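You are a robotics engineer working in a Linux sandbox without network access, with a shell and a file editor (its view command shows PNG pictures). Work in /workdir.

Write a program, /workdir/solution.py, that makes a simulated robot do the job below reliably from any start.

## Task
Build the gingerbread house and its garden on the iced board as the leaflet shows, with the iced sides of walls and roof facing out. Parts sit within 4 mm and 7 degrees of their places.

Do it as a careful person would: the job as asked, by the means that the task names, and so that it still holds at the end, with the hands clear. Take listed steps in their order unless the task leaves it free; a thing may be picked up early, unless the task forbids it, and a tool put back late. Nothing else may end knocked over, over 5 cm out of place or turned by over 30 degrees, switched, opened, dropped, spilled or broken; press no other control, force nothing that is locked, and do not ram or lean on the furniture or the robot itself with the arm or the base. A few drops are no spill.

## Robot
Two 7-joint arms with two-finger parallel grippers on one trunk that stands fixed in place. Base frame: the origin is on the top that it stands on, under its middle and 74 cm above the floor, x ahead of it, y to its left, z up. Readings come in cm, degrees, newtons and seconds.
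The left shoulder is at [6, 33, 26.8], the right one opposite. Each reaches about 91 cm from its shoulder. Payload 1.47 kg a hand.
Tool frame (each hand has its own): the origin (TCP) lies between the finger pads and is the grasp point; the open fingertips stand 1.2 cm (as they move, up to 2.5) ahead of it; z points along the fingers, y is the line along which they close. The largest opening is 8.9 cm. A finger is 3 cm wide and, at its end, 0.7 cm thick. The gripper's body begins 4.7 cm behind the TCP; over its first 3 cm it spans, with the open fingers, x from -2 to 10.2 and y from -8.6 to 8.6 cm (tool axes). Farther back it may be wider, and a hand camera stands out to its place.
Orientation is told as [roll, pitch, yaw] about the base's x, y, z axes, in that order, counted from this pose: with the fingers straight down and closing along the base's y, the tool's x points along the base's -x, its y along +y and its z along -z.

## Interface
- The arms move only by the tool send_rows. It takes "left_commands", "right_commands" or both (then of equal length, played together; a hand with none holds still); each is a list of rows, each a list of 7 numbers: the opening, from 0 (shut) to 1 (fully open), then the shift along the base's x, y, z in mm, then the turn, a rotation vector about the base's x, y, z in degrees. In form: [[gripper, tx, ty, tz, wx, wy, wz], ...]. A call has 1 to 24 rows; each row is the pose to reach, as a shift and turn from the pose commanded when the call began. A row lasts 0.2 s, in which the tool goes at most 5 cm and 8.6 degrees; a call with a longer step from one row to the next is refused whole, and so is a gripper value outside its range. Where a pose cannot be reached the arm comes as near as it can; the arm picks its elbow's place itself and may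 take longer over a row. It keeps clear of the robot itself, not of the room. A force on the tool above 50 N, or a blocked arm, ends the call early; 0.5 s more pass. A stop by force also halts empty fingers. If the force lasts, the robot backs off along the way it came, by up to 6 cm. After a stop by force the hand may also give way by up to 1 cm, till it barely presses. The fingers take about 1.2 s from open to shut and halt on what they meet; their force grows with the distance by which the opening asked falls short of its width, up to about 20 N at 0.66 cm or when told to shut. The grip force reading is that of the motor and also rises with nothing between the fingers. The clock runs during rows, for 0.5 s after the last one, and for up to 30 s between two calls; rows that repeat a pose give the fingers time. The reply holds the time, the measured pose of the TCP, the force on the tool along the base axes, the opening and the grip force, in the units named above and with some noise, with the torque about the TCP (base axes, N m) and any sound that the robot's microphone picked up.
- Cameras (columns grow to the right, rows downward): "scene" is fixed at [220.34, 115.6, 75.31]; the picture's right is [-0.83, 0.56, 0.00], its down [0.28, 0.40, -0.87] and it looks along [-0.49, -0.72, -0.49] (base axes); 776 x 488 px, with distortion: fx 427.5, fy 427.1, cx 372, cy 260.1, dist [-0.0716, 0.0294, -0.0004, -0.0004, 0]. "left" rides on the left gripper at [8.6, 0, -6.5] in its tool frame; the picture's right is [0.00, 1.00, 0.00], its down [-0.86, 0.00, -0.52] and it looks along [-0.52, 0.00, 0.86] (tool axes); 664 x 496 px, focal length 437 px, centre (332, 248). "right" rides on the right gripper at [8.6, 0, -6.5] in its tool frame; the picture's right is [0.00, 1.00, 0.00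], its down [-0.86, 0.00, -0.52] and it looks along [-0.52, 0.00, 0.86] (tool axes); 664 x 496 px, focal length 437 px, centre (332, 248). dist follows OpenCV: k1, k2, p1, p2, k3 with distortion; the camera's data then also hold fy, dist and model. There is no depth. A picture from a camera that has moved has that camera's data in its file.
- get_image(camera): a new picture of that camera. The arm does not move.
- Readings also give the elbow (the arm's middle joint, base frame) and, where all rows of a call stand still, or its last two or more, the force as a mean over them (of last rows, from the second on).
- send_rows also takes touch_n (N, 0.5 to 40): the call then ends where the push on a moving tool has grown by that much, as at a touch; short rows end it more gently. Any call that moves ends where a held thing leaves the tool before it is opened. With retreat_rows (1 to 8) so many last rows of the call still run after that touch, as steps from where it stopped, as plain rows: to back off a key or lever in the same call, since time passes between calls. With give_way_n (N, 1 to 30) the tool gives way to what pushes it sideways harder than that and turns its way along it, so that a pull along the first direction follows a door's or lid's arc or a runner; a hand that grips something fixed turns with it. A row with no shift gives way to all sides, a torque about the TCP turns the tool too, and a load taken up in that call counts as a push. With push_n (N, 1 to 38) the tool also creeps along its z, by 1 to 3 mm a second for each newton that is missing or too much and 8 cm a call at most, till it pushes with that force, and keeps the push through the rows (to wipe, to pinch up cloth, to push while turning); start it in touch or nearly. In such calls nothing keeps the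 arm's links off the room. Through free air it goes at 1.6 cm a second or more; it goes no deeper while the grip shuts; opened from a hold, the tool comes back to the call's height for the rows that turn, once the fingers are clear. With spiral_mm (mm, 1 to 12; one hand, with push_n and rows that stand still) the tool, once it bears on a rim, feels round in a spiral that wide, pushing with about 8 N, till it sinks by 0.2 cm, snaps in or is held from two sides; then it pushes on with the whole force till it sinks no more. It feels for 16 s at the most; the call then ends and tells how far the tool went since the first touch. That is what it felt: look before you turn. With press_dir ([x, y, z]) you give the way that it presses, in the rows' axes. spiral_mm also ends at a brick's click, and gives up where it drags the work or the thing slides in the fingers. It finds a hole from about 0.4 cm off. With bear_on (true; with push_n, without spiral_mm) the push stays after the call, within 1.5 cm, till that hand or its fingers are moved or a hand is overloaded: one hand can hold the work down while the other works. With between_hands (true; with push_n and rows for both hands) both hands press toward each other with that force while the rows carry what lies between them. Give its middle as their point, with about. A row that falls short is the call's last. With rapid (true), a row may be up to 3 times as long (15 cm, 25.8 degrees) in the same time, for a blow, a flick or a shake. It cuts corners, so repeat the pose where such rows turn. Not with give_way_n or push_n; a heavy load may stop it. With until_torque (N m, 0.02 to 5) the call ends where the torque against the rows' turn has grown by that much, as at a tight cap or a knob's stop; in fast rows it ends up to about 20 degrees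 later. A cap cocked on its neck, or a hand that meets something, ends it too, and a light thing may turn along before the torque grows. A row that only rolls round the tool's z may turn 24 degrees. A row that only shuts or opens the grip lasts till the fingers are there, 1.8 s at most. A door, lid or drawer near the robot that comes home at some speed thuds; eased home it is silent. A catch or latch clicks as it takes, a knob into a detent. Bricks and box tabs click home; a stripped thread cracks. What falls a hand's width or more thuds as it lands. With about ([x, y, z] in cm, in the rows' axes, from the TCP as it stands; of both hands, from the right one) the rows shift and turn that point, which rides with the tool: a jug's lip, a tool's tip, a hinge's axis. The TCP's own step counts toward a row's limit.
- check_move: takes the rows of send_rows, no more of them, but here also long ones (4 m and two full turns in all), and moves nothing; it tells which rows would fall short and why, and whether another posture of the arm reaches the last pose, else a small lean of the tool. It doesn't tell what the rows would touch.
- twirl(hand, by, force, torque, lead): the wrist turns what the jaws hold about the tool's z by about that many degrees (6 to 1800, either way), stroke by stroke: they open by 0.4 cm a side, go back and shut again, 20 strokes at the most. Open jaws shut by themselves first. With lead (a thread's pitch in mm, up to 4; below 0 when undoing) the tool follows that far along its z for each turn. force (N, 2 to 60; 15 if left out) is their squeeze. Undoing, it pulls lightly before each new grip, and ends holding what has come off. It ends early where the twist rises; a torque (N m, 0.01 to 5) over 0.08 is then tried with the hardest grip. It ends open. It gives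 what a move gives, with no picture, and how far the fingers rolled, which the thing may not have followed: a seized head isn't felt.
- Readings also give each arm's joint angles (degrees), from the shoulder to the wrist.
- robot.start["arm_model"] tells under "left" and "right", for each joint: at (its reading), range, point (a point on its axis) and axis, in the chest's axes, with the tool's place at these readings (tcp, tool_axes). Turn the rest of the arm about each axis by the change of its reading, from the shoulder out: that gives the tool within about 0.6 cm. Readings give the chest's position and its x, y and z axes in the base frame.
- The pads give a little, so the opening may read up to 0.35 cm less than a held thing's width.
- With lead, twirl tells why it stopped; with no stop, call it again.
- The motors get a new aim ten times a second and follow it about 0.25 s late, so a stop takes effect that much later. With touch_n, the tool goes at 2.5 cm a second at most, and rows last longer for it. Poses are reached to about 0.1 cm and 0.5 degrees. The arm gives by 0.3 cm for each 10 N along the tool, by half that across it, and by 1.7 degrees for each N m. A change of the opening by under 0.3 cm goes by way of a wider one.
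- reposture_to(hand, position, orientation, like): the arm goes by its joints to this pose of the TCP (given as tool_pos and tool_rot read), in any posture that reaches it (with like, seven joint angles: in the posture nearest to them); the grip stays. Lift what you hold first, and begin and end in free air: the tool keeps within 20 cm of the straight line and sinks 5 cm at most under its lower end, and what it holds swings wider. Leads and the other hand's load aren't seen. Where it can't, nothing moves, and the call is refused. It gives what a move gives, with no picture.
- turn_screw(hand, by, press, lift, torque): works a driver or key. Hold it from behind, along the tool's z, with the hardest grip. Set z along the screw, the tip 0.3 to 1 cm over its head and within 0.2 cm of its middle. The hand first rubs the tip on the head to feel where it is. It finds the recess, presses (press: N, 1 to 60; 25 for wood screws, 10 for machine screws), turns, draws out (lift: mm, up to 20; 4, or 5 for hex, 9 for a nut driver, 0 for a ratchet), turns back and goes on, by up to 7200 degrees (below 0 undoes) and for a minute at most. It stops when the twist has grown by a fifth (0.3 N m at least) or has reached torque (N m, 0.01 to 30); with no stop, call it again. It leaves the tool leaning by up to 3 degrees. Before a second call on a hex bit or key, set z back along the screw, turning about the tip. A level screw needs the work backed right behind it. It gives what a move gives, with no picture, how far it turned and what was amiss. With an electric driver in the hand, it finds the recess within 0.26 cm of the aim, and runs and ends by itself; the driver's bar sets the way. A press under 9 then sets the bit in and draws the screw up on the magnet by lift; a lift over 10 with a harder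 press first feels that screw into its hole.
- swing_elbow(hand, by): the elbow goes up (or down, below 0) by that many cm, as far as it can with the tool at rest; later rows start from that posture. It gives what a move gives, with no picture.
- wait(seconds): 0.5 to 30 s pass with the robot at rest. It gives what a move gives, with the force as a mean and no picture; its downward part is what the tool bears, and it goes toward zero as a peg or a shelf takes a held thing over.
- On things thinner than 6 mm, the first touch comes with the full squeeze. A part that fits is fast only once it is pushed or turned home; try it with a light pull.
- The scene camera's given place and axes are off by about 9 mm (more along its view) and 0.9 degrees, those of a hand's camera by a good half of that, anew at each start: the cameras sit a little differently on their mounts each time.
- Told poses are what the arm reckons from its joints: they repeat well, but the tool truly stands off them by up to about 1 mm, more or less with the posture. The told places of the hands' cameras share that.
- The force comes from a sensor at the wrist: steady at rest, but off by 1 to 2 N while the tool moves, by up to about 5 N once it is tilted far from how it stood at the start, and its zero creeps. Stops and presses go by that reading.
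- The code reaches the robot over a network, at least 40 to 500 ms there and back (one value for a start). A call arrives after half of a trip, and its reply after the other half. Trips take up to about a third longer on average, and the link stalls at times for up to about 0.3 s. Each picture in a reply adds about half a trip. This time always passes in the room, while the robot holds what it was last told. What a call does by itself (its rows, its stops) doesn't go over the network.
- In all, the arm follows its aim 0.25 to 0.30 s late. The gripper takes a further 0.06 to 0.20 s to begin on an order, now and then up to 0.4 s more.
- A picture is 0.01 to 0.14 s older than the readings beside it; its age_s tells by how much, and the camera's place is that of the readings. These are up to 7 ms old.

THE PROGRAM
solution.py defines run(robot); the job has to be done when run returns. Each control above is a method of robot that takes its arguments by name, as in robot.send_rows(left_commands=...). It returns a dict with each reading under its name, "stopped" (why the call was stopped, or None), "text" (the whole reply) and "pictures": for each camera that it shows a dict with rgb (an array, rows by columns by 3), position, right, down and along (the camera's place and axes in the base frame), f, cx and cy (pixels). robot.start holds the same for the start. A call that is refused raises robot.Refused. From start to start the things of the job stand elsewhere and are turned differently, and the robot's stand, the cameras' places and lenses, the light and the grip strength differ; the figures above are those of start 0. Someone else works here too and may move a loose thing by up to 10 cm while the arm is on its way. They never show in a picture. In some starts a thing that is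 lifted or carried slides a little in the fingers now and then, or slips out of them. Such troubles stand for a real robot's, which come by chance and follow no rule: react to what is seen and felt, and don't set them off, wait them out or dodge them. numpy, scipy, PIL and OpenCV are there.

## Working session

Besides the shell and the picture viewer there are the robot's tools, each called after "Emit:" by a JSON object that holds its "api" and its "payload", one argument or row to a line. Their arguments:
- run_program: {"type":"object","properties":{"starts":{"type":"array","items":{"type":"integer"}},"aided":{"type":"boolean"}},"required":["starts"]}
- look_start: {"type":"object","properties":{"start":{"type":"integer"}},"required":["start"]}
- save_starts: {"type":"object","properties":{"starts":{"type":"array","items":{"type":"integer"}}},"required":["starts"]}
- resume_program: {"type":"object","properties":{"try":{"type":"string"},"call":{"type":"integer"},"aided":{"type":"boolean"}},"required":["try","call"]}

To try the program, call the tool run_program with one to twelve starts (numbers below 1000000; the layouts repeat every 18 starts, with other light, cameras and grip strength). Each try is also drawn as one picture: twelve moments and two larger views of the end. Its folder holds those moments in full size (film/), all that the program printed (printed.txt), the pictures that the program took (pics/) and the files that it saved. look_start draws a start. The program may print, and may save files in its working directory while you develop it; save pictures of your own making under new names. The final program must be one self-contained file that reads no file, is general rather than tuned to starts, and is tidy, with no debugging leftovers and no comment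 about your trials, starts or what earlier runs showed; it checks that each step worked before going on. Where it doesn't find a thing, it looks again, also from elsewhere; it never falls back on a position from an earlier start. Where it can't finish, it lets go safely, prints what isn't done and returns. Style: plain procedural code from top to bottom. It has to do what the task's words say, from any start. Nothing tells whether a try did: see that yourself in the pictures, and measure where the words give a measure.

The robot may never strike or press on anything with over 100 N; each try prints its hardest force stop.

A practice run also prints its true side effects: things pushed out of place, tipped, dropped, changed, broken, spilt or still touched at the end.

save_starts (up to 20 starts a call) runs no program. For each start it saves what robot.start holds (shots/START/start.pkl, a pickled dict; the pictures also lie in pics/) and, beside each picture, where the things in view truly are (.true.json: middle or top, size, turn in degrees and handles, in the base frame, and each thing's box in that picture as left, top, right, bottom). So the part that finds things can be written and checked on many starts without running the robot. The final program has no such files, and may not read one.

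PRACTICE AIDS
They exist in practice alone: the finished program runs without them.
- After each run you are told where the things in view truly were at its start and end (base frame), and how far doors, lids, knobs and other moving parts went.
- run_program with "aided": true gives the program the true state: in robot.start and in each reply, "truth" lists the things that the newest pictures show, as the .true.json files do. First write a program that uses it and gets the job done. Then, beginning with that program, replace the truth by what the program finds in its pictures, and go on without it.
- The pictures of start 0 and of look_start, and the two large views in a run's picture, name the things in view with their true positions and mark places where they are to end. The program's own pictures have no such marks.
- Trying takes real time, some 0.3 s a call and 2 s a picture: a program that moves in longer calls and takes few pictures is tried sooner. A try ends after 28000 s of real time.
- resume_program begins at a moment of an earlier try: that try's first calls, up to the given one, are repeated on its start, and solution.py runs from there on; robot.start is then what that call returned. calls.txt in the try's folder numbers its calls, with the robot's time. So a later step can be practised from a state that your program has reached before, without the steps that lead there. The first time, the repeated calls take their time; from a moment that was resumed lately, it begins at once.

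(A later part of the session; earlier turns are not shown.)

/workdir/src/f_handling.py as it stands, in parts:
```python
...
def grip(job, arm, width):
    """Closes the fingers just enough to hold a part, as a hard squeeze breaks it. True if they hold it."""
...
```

```bash
cd /workdir; cat > dev/lg.sh <<'E'
#!/bin/bash
# lg.sh run [egrep -v pattern]
cat runs/$1*/log.txt | grep -Ev "${2:-zzzz}" | uniq | sed -E 's/ [0-9]+s\/[0-9]+ / /; s/ +/ /g; s/\[ /[/g; s/ \]/]/g; s/([ [-])0\./\1./g; s/true-est/Δ/; s/stopped in row/row/; s/\((left|right) hand\)//; s/send_rows //' | cut -c1-200
E
chmod +x dev/lg.sh; dev/lg.sh 012 "fit aim board|locate|settle|pin_down|survey" | head -150
```

```text
[29 p11] calibrate left True [-.09 -.38 -.58 -.36 .17 -.07] Δ [-.06 -.06 .] y90 t0
[37 p14] calibrate right True [-.39 .53 .04 .02 1.05 -.2] Δ [-. -.06 .01] y90 t0
[50 p20] plan_move ===== gable with the window right .00 .00 1.00 gap 2.10 2.10 hover 2.20
[54 p21] fit still_there house rack [21] .89 [.1 .13 -.11 -.06 -.04 .1] 
[65 p21] take True gap .68 .53 3.90 Δ [. -.08 .14] y85 t1
[71 p23] fit aim back gable [23, 22] .89 [-.15 .07 .03 -.88 .39 -.03] Δ [.16 -. .12] y-90 t0
[75 p25] fit aim back gable [25, 24] .83 [.04 -.05 -.02 .47 .06 .09] Δ [.1 .01 .06] y-90 t1
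[77 p25] stop right [35.31, 1.95, 11.02] [.1, -.1, .0] .68 3.70 row 18 : touch 
[77 p25] push_home True [-.02 -.01 -.01 -.12 -.17 -.19] Δ [.15 -. .06] y-90 t0
[83 p27] put True Δ [.14 -.03 .05] y-90 t0 cpu 1.1
[83 p27] fit bring back gable [26, 27] .92 [.01 -.04 -.15 -.33 -.32 -.15] Δ [.13 .02 .2] y-90 t0
[83 p27] plan_move ===== left wall right .00 .00 1.13 gap 2.10 2.10 hover 9.20
[86 p28] fit still_there house rack [28] .76 [-.04 -.04 -.02 .07 .05 -.09] 
[93 p28] take True gap .72 .54 4.50 Δ [-.03 .02 -1.4] y85 t1
[95 p28] posture off right 28.15
[98 p30] fit aim wall [30, 29] .76 [.03 .07 -1.35 -.22 .15 .43] Δ [.02 -.03 -.06] y0 t1
[102 p32] fit aim wall [32, 31] .90 [.05 -.02 .07 -.03 -.24 -.04] Δ [.07 -.11 -.09] y-1 t0
[104 p32] stop right [39.5, -2.66, 8.6] [.1, -.4, -.5] .68 3.60 row 17 : touch 
[104 p32] push_home True [.05 .01 .07 -.04 .03 -.07] Δ [.04 -.13 -.04] y-1 t0
[110 p34] put True Δ [.09 -.12 .03] y0 t0
[110 p34] fit bring wall [33, 34] .83 [.12 .01 -.11 .87 -.06 -.34] Δ [-.03 -.14 .14] y0 t0
[110 p34] plan_move ===== right wall right .00 .00 .88 gap 2.10 2.10 hover 9.20
[113 p35] fit still_there house rack [35] .90 [.05 .07 .07 -.1 .06 .25] 
[126 p35] take False gap 2.12 2.10 .10 Δ [.07 -.08 .06] y85 t0
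[126 p35] plan_move ===== gable with the doorway right .00 .00 .75 gap 2.10 2.10 hover 8.20
[129 p36] fit still_there house rack [36] .88 [-.08 -.2 . -.01 -.06 -.14] 
[142 p36] take False gap 2.12 2.10 .00 Δ [-.17 .2 .03] y85 t3
[142 p36] plan_move ===== door left .00 .00 .76 gap 2.10 2.10 hover 2.20
[146 p37] fit still_there garden rack [37] .84 [-.03 -. -.02 .05 .11 .13] 
[151 p37] take True gap .72 .57 4.00 Δ [.01 -.07 -.06] y90 t0
[155 p39] fit aim door [39, 38] .89 [. .08 .06 .18 -1.62 .08] Δ [.04 -.08 -.04] y180 t1
[159 p41] fit aim door [41, 40] .88 [-.01 -.01 -.07 .1 .11 -.08] Δ [.1 -.04 -.05] y180 t2
[161 p41] stop left [45.84, 3.74, 6.17] [-.6, .3, .4] .72 3.70 row 16 : touch 
[161 p41] push_home True [.05 -.02 .12 -.11 -.12 -.04] Δ [.06 -.11 -.1] y180 t2
[167 p43] put True Δ [.02 -.13 .02] y-180 t0
[167 p43] fit bring door [42, 43] .82 [-.08 .01 -.1 .73 .97 -.31] Δ [.09 -.15 .11] y-180 t0
[167 p43] plan_move ===== left roof right .00 .20 1.52 gap 2.10 2.10 hover 2.20
[171 p44] fit still_there house rack [44] .57 [-.01 .06 -.03 -.14 -.14 -.21] 
[175 p44] stop right [43.24, -20.93, 8.7] [.2, .3, -.5] .00 1.10 None ['heard: crash']
[184 p44] take False gap 2.08 2.10 .10 Δ [-7.4 .8 .1] y85 t0
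[184 p44] plan_move ===== right roof left .00 .20 1.35 gap 2.10 2.10 hover 2.20
[188 p45] fit still_there house rack [45] .57 [.05 .14 .04 .02 .05 .1] 
[188 p45] take False gap 4.08 4.10 .10 Δ [-7.45 .66 .06] y85 t0
[188 p45] plan_move ===== chimney left .50 .50 1.26 gap 4.00 4.00 hover 2.20
[188 p45] plan_move ===== chimney left .50 .50 1.26 gap 4.00 4.00 hover 2.20
[191 p46] fit still_there chimney [46] .96 [.04 -.01 -. .87 .69 .47] Δ [-.01 -.06 .06] y137 t0
[202 p46] take True gap 2.56 2.37 4.00 Δ [.05 -. .01] y137 t0
[206 p48] fit aim chimney [48, 47] .93 [.01 .1 .01 .44 .03 .03] Δ [-.04 -.03 .01] y-90 t1
[210 p50] fit aim chimney [50, 49] .88 [-. -.08 .02 -.25 .06 -.01] Δ [-.04 -.01 -.02] y-90 t1
[212 p50] push_home True [-.02 . -.24 .05 .24 -.13] Δ [-.05 -.04 .02] y-90 t1
[218 p52] put True Δ [1.12 2.07 -9.72] y-68 t0 cpu 1.4
[218 p52] fit bring chimney [51, 52] .06 [.17 -.22 -.32 2.33 7.57 -2.08] Δ [.95 2.29 -9.4] y-68 t0
[218 p52] plan_move ===== left tree foot left .00 .00 .74 gap 2.00 2.00 hover 2.20
[222 p53] fit still_there garden rack [53] .96 [.05 . -.03 .02 .02 -.05] 
[227 p53] take True gap .60 .47 2.90 Δ [-.06 -.05 .01] y90 t0
[231 p55] fit aim tree foot [55, 54] .81 [-.01 -.16 .18 1.15 -.22 .28] Δ [.05 .12 -.08] y90 t0
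[235 p57] fit aim tree foot [57, 56] .79 [-.03 -.15 .15 2.15 -.13 .14] Δ [.03 .1 -.11] y90 t1
[237 p57] stop left [47.56, -7.3, 6.01] [-.2, .2, .4] .60 3.70 row 16 : touch 
[237 p57] push_home True [.05 -.03 .15 .01 .09 -.01] Δ [-.01 .1 -.06] y90 t2
[243 p59] put True Δ [.03 -.03 -.] y90 t0 cpu 1.2
[243 p59] fit bring tree foot [58, 59] .93 [.06 .08 -.05 -.45 .05 .06] Δ [-.03 -.11 .05] y90 t0
[243 p59] plan_move ===== right tree foot left .00 .00 .84 gap 2.00 2.00 hover 2.20
[246 p60] fit still_there garden rack [60] .95 [-.02 .01 .03 .06 -.03 .12] 
[251 p60] take True gap .60 .47 3.90 Δ [-.02 -.05 .01] y90 t0
[255 p62] fit aim tree foot [62, 61] .88 [-.03 -.06 -. -4.08 .42 .12] Δ [.02 -.05 -.03] y90 t0
[259 p64] fit aim tree foot [64, 63] .91 [-. -.11 .09 5.98 .06 .19] Δ [.01 .13 -.13] y90 t4
[261 p64] stop left [47.48, 11.44, 7.14] [-.4, .1, .3] .60 4.60 row 6 : touch 
[264 p64] stop left [47.44, 11.45, 7.13] [-.1, .1, .4] .60 4.30 row 6 : touch 
[267 p64] stop left [47.62, 11.44, 7.12] [-.5, .2, .0] .60 4.20 row 6 : touch 
[270 p64] stop left [47.49, 11.36, 7.0] [-.8, -.6, .4] .60 4.70 row 8 : touch 
[273 p64] stop left [47.54, 11.43, 7.11] [-.3, .4, .7] .60 4.20 row 7 : touch 
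[276 p64] stop left [47.48, 11.46, 7.11] [-.3, .1, .0] .60 4.40 row 5 : touch 
[279 p64] stop left [47.58, 11.49, 7.11] [-.7, -.2, .7] .60 4.30 row 6 : touch 
[282 p64] stop left [47.57, 11.41, 7.09] [-.5, .3, .8] .60 4.00 row 7 : touch 
[285 p64] stop left [47.48, 11.49, 7.1] [-.5, .3, .6] .60 4.50 row 6 : touch 
[288 p64] stop left [47.27, 11.42, 7.27] [.7, -.1, .4] .60 3.90 row 4 : touch 
[291 p64] stop left [47.61, 11.43, 7.12] [-.5, -.3, .8] .60 4.20 row 6 : touch 
[292 p64] push_home False [.18 -. 1.54 -.4 .01 -.03] Δ [.03 . .05] y90 t4
[295 p66] fit aim tree foot [66, 65] .88 [.04 -.14 .16 5.01 -.05 .31] Δ [.04 .12 -.1] y90 t4
[297 p66] stop left [47.54, 11.74, 7.0] [-.6, -.2, .2] .60 4.40 row 6 : touch 
[300 p66] stop left [47.42, 11.75, 7.03] [-.2, -.3, .2] .60 4.00 row 5 : touch 
[303 p66] stop left [47.63, 11.8, 7.12] [-.4, -.4, .2] .60 3.90 row 5 : touch 
[306 p66] stop left [47.53, 11.7, 6.03] [-.1, -.1, .5] .60 4.20 row 16 : touch 
[306 p66] push_home True [.03 -.08 .18 .09 .17 .04] Δ [-.04 .15 -.2] y90 t1
[312 p68] put True Δ [-.01 -.03 -.02] y90 t0 cpu 1.4
[312 p68] fit bring tree foot [67, 68] .96 [-.03 -.09 .34 -.1 .19 .11] Δ [.02 .06 -.36] y90 t0
[312 p68] plan_move ===== left tree tip left .00 .91 1.73 gap 2.00 2.00 hover 5.75
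[315 p69] fit still_there garden rack [69] .99 [-. -.01 -.02 -.01 .02 -.09] 
[320 p69] take True gap .60 .47 3.90 Δ [.04 -.06 .04] y90 t1
[324 p71] fit aim tree tip [71, 70] .80 [.06 .07 -.28 -.14 -.27 .84] Δ [.05 -.1 .05] y180 t0
[328 p73] fit aim tree tip [73, 72] .83 [.06 -.01 .06 -.13 .26 .45] Δ [-.02 -.06 -.05] y179 t0
[332 p73] stop left [47.44, -7.55, 9.49] [-.6, .0, .6] .60 4.50 row 5 : touch 
[332 p73] push_home True [-.02 -.05 -.01 .23 .14 -.09] Δ [.05 -.05 -.03] y179 t1
[338 p75] put True Δ [.02 -.07 .06] y179 t0
[338 p75] fit bring tree tip [74, 75] .77 [-.09 .05 -.12 .22 -.17 -1.74] Δ [.11 -.13 .17] y179 t0
[338 p75] plan_move ===== right tree tip NONE
[338 p75] plan_move ===== the rack left .00 .00 .87 gap 2.00 2.00 hover 1.00
[341 p76] fit still_there garden rack [76] 1.00 [-.01 -.05 .02 -. .04 .01] 
[346 p76] take True gap .60 .47 4.00 Δ [.05 -.03 -.01] y90 t0
[350 p78] fit aim garden rack [78] 1.00 [.03 .06 -.02 -.01 -.01 -.03] 
[350 p78] fit aim garden rack [77] .94 [-.07 -.08 .01 -.02 -.01 .05] 
[350 p78] fit aim tree tip [78, 77] .92 [.02 .07 .01 .5 -.2 .56] Δ [.04 -.06 -.05] y135 t1
[354 p80] fit aim garden rack [80] 1.00 [.01 -.04 -.01 -.01 -.01 .02] 
[354 p80] fit aim garden rack [79] .93 [-.09 -. . -.02 -.01 .04] 
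[354 p80] fit aim tree tip [80, 79] .87 [-.02 -. -.07 -.38 -.44 -.24] Δ [.05 -.06 .07] y134 t0
[356 p80] stop left [45.98, 40.97, 9.25] [-.2, .0, .5] .60 4.20 row 5 : touch 
[356 p80] push_home True [-.04 -.03 .04 .07 .16 -.15] Δ [-.06 -.11 .04] y134 t0
[362 p82] put True Δ [-.11 -.14 .08] y134 t0 cpu 1.0
[362 p82] fit bring tree tip [81, 82] .96 [-.17 .04 -.19 -.25 .01 -.29] Δ [.05 -.17 .27] y134 t0
[362 p82] plan_move ===== right tree tip NONE
[362 p82] plan_move ===== left candy cane NONE
[362 p82] plan_move ===== a hole in the rack left .00 .00 1.56 gap 2.36 2.36 hover 2.20 cpu 1.1
[365 p83] fit still_there cane [83] .88 [-. -.04 -.02 .04 .19 .1] Δ [.04 .01 .05] y-156 t90
[368 p83] stop left [30.73, 44.4, 2.82] [-.4, .0, .5] 2.40 .00 row 5 : touch 
[370 p83] take True gap 1.00 .83 2.50 Δ [-1.8 4.94 .] y-161 t90
[371 p83] REFUSED reposture_to it found no way there; nothing moved
[376 p85] fit aim garden rack [85] .84 [-.04 .03 -.01 .08 -.02 -.29] 
[376 p85] fit aim garden rack [84] .95 [-.04 .04 -.01 -.06 .06 .17] 
[376 p85] fit aim cane [85, 84] .12 [-.07 .1 .6 3.41 -.32 -.02] Δ [-.25 -.23 4.7] y-1 t3
[380 p87] fit aim garden rack [87] .79 [-. -.05 .08 .08 .04 -.25] 
[380 p87] fit aim garden rack [86] .95 [-.03 .08 -.1 -.06 .05 .41] 
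[380 p87] fit aim cane [87, 86] .15 [-.07 .24 .62 5.28 -.41 -.03] Δ [-.19 -.36 4.61] y-2 t3
[382 p87] push_home True [.01 .01 -.2 .2 -.07 .05] Δ [-.18 .11 4.63] y-2 t4
[388 p89] put True Δ [.27 5.52 -.14] y-11 t7 cpu 1.1
[388 p89] fit bring cane [88, 89] .06 [.61 .21 .1 -1.39 6.67 .49] Δ [-.33 5.31 -.24] y-11 t7
[388 p89] plan_move ===== left candy cane left .00 .00 .56 gap 2.36 2.36 hover 2.20
[391 p90] fit still_there garden rack [90] .94 [.04 -.26 -.06 -.02 -.04 .9] 
[391 p90] fit still_there cane [90] .00 [. . -. -. . -.] Δ [-.61 4.47 -.18] y-34 t7
[391 p90] take False gap 4.40 4.36 .00 Δ [-.61 4.47 -.18] y-34 t7
[391 p90] plan_move ===== right candy cane left .00 .00 .84 gap 2.36 2.36 hover 2.20
[394 p91] fit still_there garden rack [91] .95 [.01 .03 .01 -.04 -. .02] 
[394 p91] fit still_there cane [91] .00 [. -. -. . . .] Δ [-.61 4.44 -.19] y-34 t7
[394 p91] take False gap 4.40 4.36 .20 Δ [-.61 4.44 -.19] y-34 t7
[394 p91] plan_move ===== gumdrop 1 left .00 .18 .75 gap 3.20 3.20 hover 1.80
[394 p91] plan_move ===== gumdrop 1 left .00 .18 .75 gap 3.20 3.20 hover 1.80
[397 p92] fit still_there garden rack [92] .97 [-.01 -.03 -.01 -.09 -.02 .04] 
[397 p92] fit still_there orange gumdrop [92] 1.00 [-.06 .04 -. .05 .02 -1.73] Δ [.03 -.06 .07] y90 t0
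[406 p92] take True gap 1.80 1.61 2.90 Δ [.07 -.02 .04] y90 t0
[410 p94] fit aim orange gumdrop [94, 93] .69 [.08 .07 .12 -.04 3.25 -.01] Δ [.03 -.03 -.1] y92 t0
[414 p96] fit aim orange gumdrop [96, 95] .89 [-.02 .01 -.06 .17 -1.09 -.02] Δ [.07 -.05 -.] y92 t3
[416 p96] push_home True [.01 -.05 -.23 .14 .11 -.16] Δ [.04 -.02 -.09] y92 t3
[422 p98] put True Δ [.04 -.07 -.33] y92 t0 cpu 1.1
[422 p98] fit bring orange gumdrop [97, 98] .98 [.01 .02 -.4 .31 2.06 -1.05] Δ [.04 -.09 .07] y92 t0
[422 p98] plan_move ===== gumdrop 2 left .00 .18 1.14 gap 3.20 3.20 hover 1.80
[422 p98] plan_move ===== gumdrop 2 left .00 .18 1.14 gap 3.20 3.20 hover 1.80
[425 p99] fit still_there garden rack [99] 1.00 [-.01 .03 -. -. . .01] 
[425 p99] fit still_there purple gumdrop [99] 1.00 [.03 . -.01 .03 -.17 -.03] Δ [-2.79 -25.25 -1.11] y92 t0
[434 p99] take True gap 1.80 1.61 3.20 Δ [-2.78 -25.21 -7.09] y92 t0
[438 p101] fit aim purple gumdrop [101, 100] .80 [-.03 .01 .07 3.18 1.85 -.02] Δ [-.04 -3.69 -5.17] y92 t0
[442 p103] fit aim purple gumdrop [103, 102] .86 [-.02 .04 -.05 -1.72 -1.06 -.01] Δ [. -3.65 -2.05] y92 t0
```

```bash
cd /workdir && python3 - <<'E'
import numpy as np
G=np.loadtxt('runs/011_start1/grip.txt')
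for s in(.08,.13,.18,.24):
    g=G[:84][G[:84,0]==s];print(s,' '.join(f'{a[4]:.1f}s:{a[6]:.0f}' for a in g))
    g=G[84:][G[84:,0]==s];print('   empty',' '.join(f'{a[4]:.1f}' for a in g))
E
sed -n '55,66p;114,143p;172,184p' runs/012_start1/calls.txt | cut -d' ' -f1,2 | tr '\n' ';'; dev/lg.sh 012 "fit aim board|locate|settle|pin_down|survey|plan_move|still" | tail -22
```

```text
0.08 1.3s:0 1.3s:0 1.2s:0 1.3s:0 1.1s:0 1.3s:0 1.3s:0 1.7s:2 1.3s:0 1.3s:0 1.3s:0 1.7s:1 1.3s:0 1.8s:0 1.3s:0 1.1s:0 1.3s:0 1.3s:0 1.3s:0 1.3s:0 1.3s:0
   empty 1.3 1.3 1.1 1.7 1.3 1.3 1.3 1.1 1.3
0.13 1.3s:4 1.1s:4 1.1s:4 1.1s:4 1.1s:4 1.1s:4 1.3s:4 1.5s:4 1.3s:4 1.3s:4 1.3s:4 1.4s:4 1.3s:3 1.3s:4 1.3s:4 2.2s:4 1.6s:4 1.4s:4 1.4s:4 1.3s:4 1.1s:4
   empty 1.2 1.1 1.5 1.4 1.4 1.1 1.3 1.4 1.3
0.18 1.6s:4 1.3s:5 1.3s:4 1.3s:4 1.3s:4 1.3s:4 1.3s:4 1.3s:5 1.3s:4 1.3s:4 1.4s:4 1.5s:4 1.3s:4 1.3s:5 1.3s:4 1.3s:4 1.2s:4 1.3s:4 1.3s:4 1.5s:4 1.3s:4
   empty 1.3 1.3 1.3 1.1 1.3 1.3 1.3 1.3 1.3
0.24 1.8s:21 1.3s:22 1.9s:22 1.4s:22 1.3s:22 1.9s:21 1.4s:22 1.1s:7 1.9s:22 1.3s:21 1.1s:18 2.0s:21 1.8s:21 1.4s:22 1.3s:20 1.9s:22 1.8s:22 1.8s:22 1.1s:6 1.8s:21 1.1s:18
   empty 1.1 1.6 1.3 1.3 1.3 1.1 1.1 1.5 1.3
55 108.2;56 110.9;57 112.6;58 114.1;59 115.4;60 116.5;61 118.0;62 119.9;63 121.0;64 122.1;65 124.0;66 125.2;114 195.4;115 198.2;116 199.9;117 201.2;118 202.3;119 203.4;120 204.5;121 205.8;122 206.9;123 208.1;124 209.4;125 210.5;126 211.8;127 216.6;128 217.7;129 217.9;130 219.3;131 222.0;132 223.7;133 225.2;134 226.3;135 227.4;136 228.5;137 229.7;138 230.8;139 232.3;140 233.4;141 234.5;142 235.8;143 240.5;172 288.0;173 290.7;174 292.4;175 293.7;176 294.9;177 296.5;178 297.6;179 298.7;180 299.8;181 300.9;182 302.0;183 303.4;184 304.7;[422 p98] put True Δ [.04 -.07 -.33] y92 t0 cpu 1.1
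[422 p98] fit bring orange gumdrop [97, 98] .98 [.01 .02 -.4 .31 2.06 -1.05] Δ [.04 -.09 .07] y92 t0
[434 p99] take True gap 1.80 1.61 3.20 Δ [-2.78 -25.21 -7.09] y92 t0
[438 p101] fit aim purple gumdrop [101, 100] .80 [-.03 .01 .07 3.18 1.85 -.02] Δ [-.04 -3.69 -5.17] y92 t0
[442 p103] fit aim purple gumdrop [103, 102] .86 [-.02 .04 -.05 -1.72 -1.06 -.01] Δ [. -3.65 -2.05] y92 t0
[444 p103] stop left [50.72, .31, 5.32] [-.4, -.1, .4] 1.80 3.00 row 8 : touch 
[447 p103] push_home True [-.05 -.01 -.22 .01 -.01 -.08] Δ [.07 -3.61 -.12] y92 t0
[453 p105] put True Δ [.02 -3.63 -.34] y92 t0 cpu 1.1
[453 p105] fit bring purple gumdrop [104, 105] .93 [.02 -.08 -.35 -1.68 1.89 .51] Δ [. -3.55 .01] y92 t0
[463 p106] take True gap 1.80 1.64 1.70 Δ [-2.65 -37.28 -7.17] y92 t0
[467 p108] fit aim purple gumdrop [108, 107] .97 [-.06 -.02 .11 3.3 -1.99 .01] Δ [.05 -7.22 -5.27] y92 t0
[471 p110] fit aim purple gumdrop [110, 109] .97 [.01 .01 -.07 -1.17 .71 .02] Δ [-. -7.23 -2.08] y92 t0
[473 p110] push_home True [-.04 .01 -.27 -.21 .09 .13] Δ [.06 -7.24 -.06] y92 t0
[479 p112] put True Δ [.02 -7.25 -.33] y92 t0
[479 p112] fit bring purple gumdrop [111, 112] .90 [-.14 -.22 -.01 -.13 -2.12 -1.53] Δ [.16 -7.03 -.32] y92 t0
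[491 p113] take True gap 1.80 1.61 3.70 Δ [-2.63 -43.35 -7.13] y92 t0
[495 p115] fit aim orange gumdrop [115, 114] .81 [-.01 .1 .01 -2.57 1.36 -.01] Δ [-.01 -10.98 -5.08] y92 t0
[499 p117] fit aim orange gumdrop [117, 116] .77 [-. .02 -.04 .71 -.49 -.01] Δ [. -10.93 -2.08] y92 t0
[501 p117] push_home True [-.01 .01 -.28 .18 -.1 -.13] Δ [.06 -10.86 .01] y92 t0
[507 p119] put True Δ [.06 -10.84 -.27] y92 t0
[507 p119] fit bring orange gumdrop [118, 119] .95 [-. .05 -.33 .04 -.67 .26] Δ [.06 -10.89 .07] y92 t0
[508 p119] END
```

```bash
cd /workdir && wc -l src/*.py && cat mk.sh
```

```text
  265 src/a_geometry.py
  315 src/b_arms.py
  397 src/c_vision.py
  213 src/d_finding.py
  138 src/e_planning.py
  162 src/f_handling.py
 1490 total
#!/bin/bash
# mk.sh [final|extra.py]
cd /workdir; python3 - "$@" <<'P'
import glob,sys
s='\n\n'.join(open(f).read() for f in sorted(glob.glob('src/*.py')))
if sys.argv[1:]!=['final']: s+=''.join(open(f).read() for f in sys.argv[1:])+open('dev/debug.py').read()
open('solution.py','w').write(s);compile(s,'solution.py','exec');print(len(s.split('\n')),'lines')
P
```

```bash
cd /workdir && cat src/a_geometry.py
```

```text
"""Builds the gingerbread house and its garden on the iced board.

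Lengths are in cm and angles in degrees; a pose is a 4 x 4 matrix. In its own frame a part
stands upright on the origin, with x along its width and its iced side toward -y. The board
and the racks have x along their length and their front toward -y.
"""
from functools import lru_cache
from itertools import product
from types import SimpleNamespace

import cv2
import numpy as np
from scipy.spatial import ConvexHull
from scipy.spatial.transform import Rotation


# ---------------------------------------------------------------- poses

X, Y, Z = np.eye(3)


def unit(v):
    v = np.asarray(v, float)
    return v / np.maximum(np.linalg.norm(v, axis=-1, keepdims=True), 1e-12)


def pose(place=(0, 0, 0), axes=np.eye(3)):
    result = np.zeros(np.shape(axes)[:-2] + (4, 4))
    result[..., :3, :3], result[..., :3, 3], result[..., 3, 3] = axes, place, 1
    return result


def shift(x=0.0, y=0.0, z=0.0):
    return pose((x, y, z))


def spin(axis, degrees):
    """Rotation matrices about one or many unit axes by one or many angles."""
    cross = np.cross(np.eye(3), np.asarray(axis, float)[..., None, :])
    angle = np.radians(degrees)[..., None, None]
    return np.eye(3) + np.sin(angle) * cross + (1 - np.cos(angle)) * (cross @ cross)


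def turn(axis, degrees):
    return pose(axes=spin(axis, degrees))


def inverse(frame):
    return pose(-frame[:3, :3].T @ frame[:3, 3], frame[:3, :3].T)


def carry(frames, points):
    """The points of a frame (or of each of many frames) in the outer frame."""
    return np.asarray(points) @ np.swapaxes(frames[..., :3, :3], -1, -2) + frames[..., None, :3, 3]


def point_of(frame, point):
    return frame[:3, :3] @ np.asarray(point, float) + frame[:3, 3]


def nudged(frame, change, pivot=(0, 0, 0)):
    """The pose shifted by change[:3] and turned by change[3:] about its own point pivot."""
    axes = Rotation.from_rotvec(np.radians(change[..., 3:])).as_matrix() @ frame[:3, :3]
    return pose(point_of(frame, pivot) + change[..., :3] - axes @ np.asarray(pivot, float), axes)


def difference(start, end, pivot=(0, 0, 0)):
    """The change with which nudged() leads from start to end."""
    turning = Rotation.from_matrix(end[:3, :3] @ start[:3, :3].T).as_rotvec(degrees=True)
    return np.r_[point_of(end, pivot) - point_of(start, pivot), turning]


def apart(start, end, pivot=(0, 0, 0)):
    """The distance and the angle between two poses."""
    change = difference(start, end, pivot)
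    return np.linalg.norm(change[:3]), np.linalg.norm(change[3:])


def close_to(start, end, distance, angle, pivot=(0, 0, 0)):
    return all(np.array(apart(start, end, pivot)) <= (distance, angle))


def angle_about(axis, start, end):
    """The angle about the axis that turns start toward end."""
    sine = (np.cross(start, end) * axis).sum(-1)
    cosine = (start * end).sum(-1) - (start * axis).sum(-1) * (end * axis).sum(-1)
    return np.degrees(np.arctan2(sine, cosine))


# ---------------------------------------------------------------- the kit

COMPASS = unit([way for way in product((-1, 0, 1), repeat=3) if any(way)])


def box(xs, ys, zs):
    return np.array(list(product(xs, ys, zs)), float)


def plate(thickness, *outlines):
    """Convex pieces of a flat part, from their outlines in x and z."""
    return [np.array([(x, y, z) for x, z in outline for y in (-thickness / 2, thickness / 2)])
            for outline in outlines]


def mirrored(outline):
    return [(-x, z) for x, z in outline]


def whole(half):
    return half + mirrored(half)


def pair(outline):
    return outline, mirrored(outline)


def ring(radius, z=0.0, count=20):
    angles = np.arange(count) * 2 * np.pi / count
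    return np.c_[radius * np.cos(angles), radius * np.sin(angles), np.full(count, z)]


def skin(corners, spacing):
    """Points that cover the surface of a convex piece."""
    points = [corners]
    for a, b, c in corners[ConvexHull(corners).simplices]:
        n = int(1.5 * max(np.linalg.norm([a - b, b - c, c - a], axis=1)) / spacing) + 1
        i, j = np.triu_indices(n + 1)
        points.append(a + np.outer(i / n, b - a) + np.outer(1 - j / n, c - a))
    points = np.vstack(points)
    return np.vstack([corners, points[np.unique(np.round(points / spacing), axis=0, return_index=True)[1]]])


def facets(pieces, count=500):
    """Points spread evenly over the outside of the pieces, each with its normal and its colour."""
    triangles, normals, colours = [], [], []
    for piece in pieces:
        hull = ConvexHull(piece.corners)
        triangles += list(piece.corners[hull.simplices])
        normals += list(hull.equations[:, :3])
        colours += [piece.colour] * len(hull.simplices)
    a, b, c = np.swapaxes(triangles, 0, 1)
    areas = np.cumsum(np.linalg.norm(np.cross(b - a, c - a), axis=1))
    steps = np.arange(count) + 0.5
    k = np.searchsorted(areas, steps / count * areas[-1])
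    u, v = np.sqrt(steps * 0.7549 % 1)[:, None], (steps * 0.5698 % 1)[:, None]
    points, normals = a[k] + u * (b[k] - a[k] + v * (c[k] - b[k])), np.array(normals)[k]
    outside = np.all([depth_in(piece, points + 0.03 * normals) < 0 for piece in pieces], axis=0)
    return SimpleNamespace(points=points[outside], normals=normals[outside], colours=np.array(colours)[k][outside])


def depth_in(piece, points):
    """How deep the points lie in a convex piece; below zero outside."""
    return -(points @ piece.bounds[:, :3].T + piece.bounds[:, 3]).max(1)


def shape(**coloured_pieces):
    """A rigid shape made of convex pieces, listed by their colours."""
    pieces = []
    for colour, corner_sets in coloured_pieces.items():
        for corners in corner_sets:
            planes = np.unique(np.round(ConvexHull(corners).equations, 4), axis=0)
            bounds = np.r_[planes, np.c_[COMPASS, -(corners @ COMPASS.T).max(0)]]
            pieces.append(SimpleNamespace(colour=colour, corners=corners, planes=planes, bounds=bounds))
    corners = np.vstack([piece.corners for piece in pieces])
    low, high = corners.min(0), corners.max(0)
    spacing = max(0.35, (high - low).max() / 28)
    return SimpleNamespace(pieces=pieces, corners=corners, low=low, high=high, middle=(low + high) / 2,
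                           skin=np.vstack([skin(piece.corners, spacing) for piece in pieces]), facets=facets(pieces))


def gable(*lower_outlines):
    return plate(0.7, *lower_outlines, whole([(6.2, 5.5), (5.94, 6.22), (0, 11.2)]),
                 *pair([(5.94, 6.22), (6.25, 5.3), (7.05, 6.3), (6.45, 6.83)]))


def cane_pieces():
    radius, bend, height = 0.48, 1.03, 6.6
    rings = [carry(shift(bend, 0, height) @ turn(Y, angle) @ shift(-bend), ring(radius, count=12))
             for angle in np.linspace(0, 192, 9)]
    shaft = np.vstack([ring(radius - 0.12), ring(radius, 0.15), ring(radius, height)])
    return [shaft] + [np.vstack(ends) for ends in zip(rings, rings[1:])]


DECKS = ("board", "house rack", "garden rack")
DECK = 1.8          # height of the board and of the racks
SLOT_FLOOR = 0.6    # height of the bottom of their slots
PITCH = 40.0        # slope of the roof
LEAFLET_SHEET = shift(z=0.5) @ turn(X, -30)

SHAPES = {
    "trunk": shape(dark=[box((-13, 4.3), (-5, 5), (0, 10)), box((-4, 2), (-2.5, 2.5), (10, 100)),
                         box((-60, -15), (-150, 150), (0, 150))]),   # with the unseen room behind it
    "clutter": shape(dark=[box((-60, -17), (-15, 15), (0, 16))]),   # whatever stands beyond the house rack
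    "board": shape(white=[box((-13, 13), (-10, 10), (0, DECK))]),
    "house rack": shape(wood=[box((-14, 14), (-11.5, 11.5), (0, DECK))]),
    "garden rack": shape(wood=[box((-13.5, 13.5), (-11.5, 11.5), (0, DECK))]),
    "leaflet": shape(white=[carry(LEAFLET_SHEET, box((-21.5, 21.5), (-0.5, 1), (-0.5, 30.5))),
                            np.r_[box((-18, 18), (2, 21), (0,)), box((-18, 18), (12,), (20,))]]),
    "back gable": shape(brown=gable(whole([(5, 0), (5, 4.75)]), whole([(5, 4.75), (6.25, 5.3), (6.2, 5.5)]))),
    "front gable": shape(brown=gable(*pair([(1.3, 0), (5, 0), (5, 4.75), (1.3, 4.75)]),
                                     *pair([(1.3, 4.75), (5, 4.75), (6.25, 5.3), (6.2, 5.5), (0.8, 5.5)]))),
    "wall": shape(brown=plate(0.7, whole([(3.4, 0), (3.4, 6.4)]))),
    "roof": shape(brown=plate(0.7, whole([(5.5, 0), (5.5, 7.6)]))),
    "door": shape(red=plate(0.7, whole([(1.3, 0), (1.3, 4.4), (0.75, 5.2)]))),
    "chimney": shape(brown=plate(2.4, *pair([(0, 1.13), (1.35, 0), (1.8, 0), (1.8, 3.6), (0, 3.6)])),
                     white=plate(2.6, whole([(1.9, 3.6), (1.9, 4.0), (1.8, 4.1)]))),
    "tree foot": shape(green=plate(0.6, whole([(1.2, 0), (1.2, 1.3)]), whole([(2.33, 1.3), (1.45, 3.15)]),
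                                   whole([(1.82, 3.15), (1.58, 3.65)]),
                                   *pair([(0.35, 3.65), (1.58, 3.65), (1.07, 4.7), (0.35, 4.7)]),
                                   *pair([(0.35, 4.7), (1.33, 4.7), (0.7, 6.0), (0.38, 6.0)]))),
    "tree tip": shape(green=plate(0.6, *pair([(0.35, 0), (2.35, 0), (1.45, 1.9), (0.35, 1.9)]),
                                  *pair([(0.35, 1.9), (1.82, 1.9), (1.58, 2.4), (0.35, 2.4)]),
                                  whole([(1.58, 2.4), (1.07, 3.42)]), whole([(1.35, 3.42), (0.03, 6.25)]))),
    "cane": shape(candy=cane_pieces()),
}
GUMDROP = np.vstack([ring(0.8), ring(0.9, 0.12), ring(0.9, 2.1), ring(0.75, 2.6), ring(0.42, 2.9)])
SHAPES["purple gumdrop"], SHAPES["orange gumdrop"] = shape(purple=[GUMDROP]), shape(orange=[GUMDROP])

# The board's slots (x, y, length along x, length along y) and round holes (x, y, diameter).
SLOTS = [(0, 7.75, 10.1, 0.8), (0, -0.55, 10.1, 0.8), (-4.65, 3.6, 0.8, 6.9), (4.65, 3.6, 0.8, 6.9),
         (1.8, -2.7, 0.8, 2.7), (-9.5, -4.4, 2.5, 0.7), (9.5, -4.4, 2.5, 0.7)]
HOLES = [(-10.2, 5.6, 1.03), (10.2, 5.6, 1.03)] + [(x, -7.7, 1.9) for x in (-5.4, -1.8, 1.8, 5.4)]

# What each rack is cut to hold, and where.
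PACKED = {
    "house rack": [("back gable", -7, 9, SLOT_FLOOR), ("front gable", -7, 1.5, SLOT_FLOOR),
                   ("wall", -7, -6.5, SLOT_FLOOR), ("wall", 7, -6.5, SLOT_FLOOR),
                   ("roof", 7, 1.5, SLOT_FLOOR), ("roof", 7, 9, SLOT_FLOOR)],
    "garden rack": [("door", 3.5, 2, SLOT_FLOOR),
                    ("tree foot", -9.5, 2.5, SLOT_FLOOR), ("tree foot", -3, 2.5, SLOT_FLOOR),
                    ("tree tip", -9.5, 8.5, SLOT_FLOOR), ("tree tip", -3, 8.5, SLOT_FLOOR),
                    ("purple gumdrop", -9, -6.5, DECK), ("orange gumdrop", -3, -6.5, DECK),
                    ("purple gumdrop", 3, -6.5, DECK), ("orange gumdrop", 9, -6.5, DECK)],
}
RACK_HOLES = [(4, 8.5), (9.5, 8.5)]


def add_thing(job, kind, local, base=None):
    thing = SimpleNamespace(kind=kind, shape=SHAPES[kind], base=base, local=local, place=None, lost=False)
    job.things.append(thing)
    return thing


def where(thing):
    """The pose of a thing or a tool in the base frame."""
    return thing.local if thing.base is None else where(thing.base) @ thing.local


def middle_of(thing):
    return point_of(where(thing), thing.shape.middle)


def note_pose(thing, frame, base):
    """Records where a thing is, and what it moves along with."""
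    thing.base, thing.local = base, frame if base is None else inverse(where(base)) @ frame


def things_on(job, base):
    return [thing for thing in job.things if thing.base is base]


def things_but(job, *left_out):
    return [thing for thing in job.things if all(thing is not other for other in left_out)]
```

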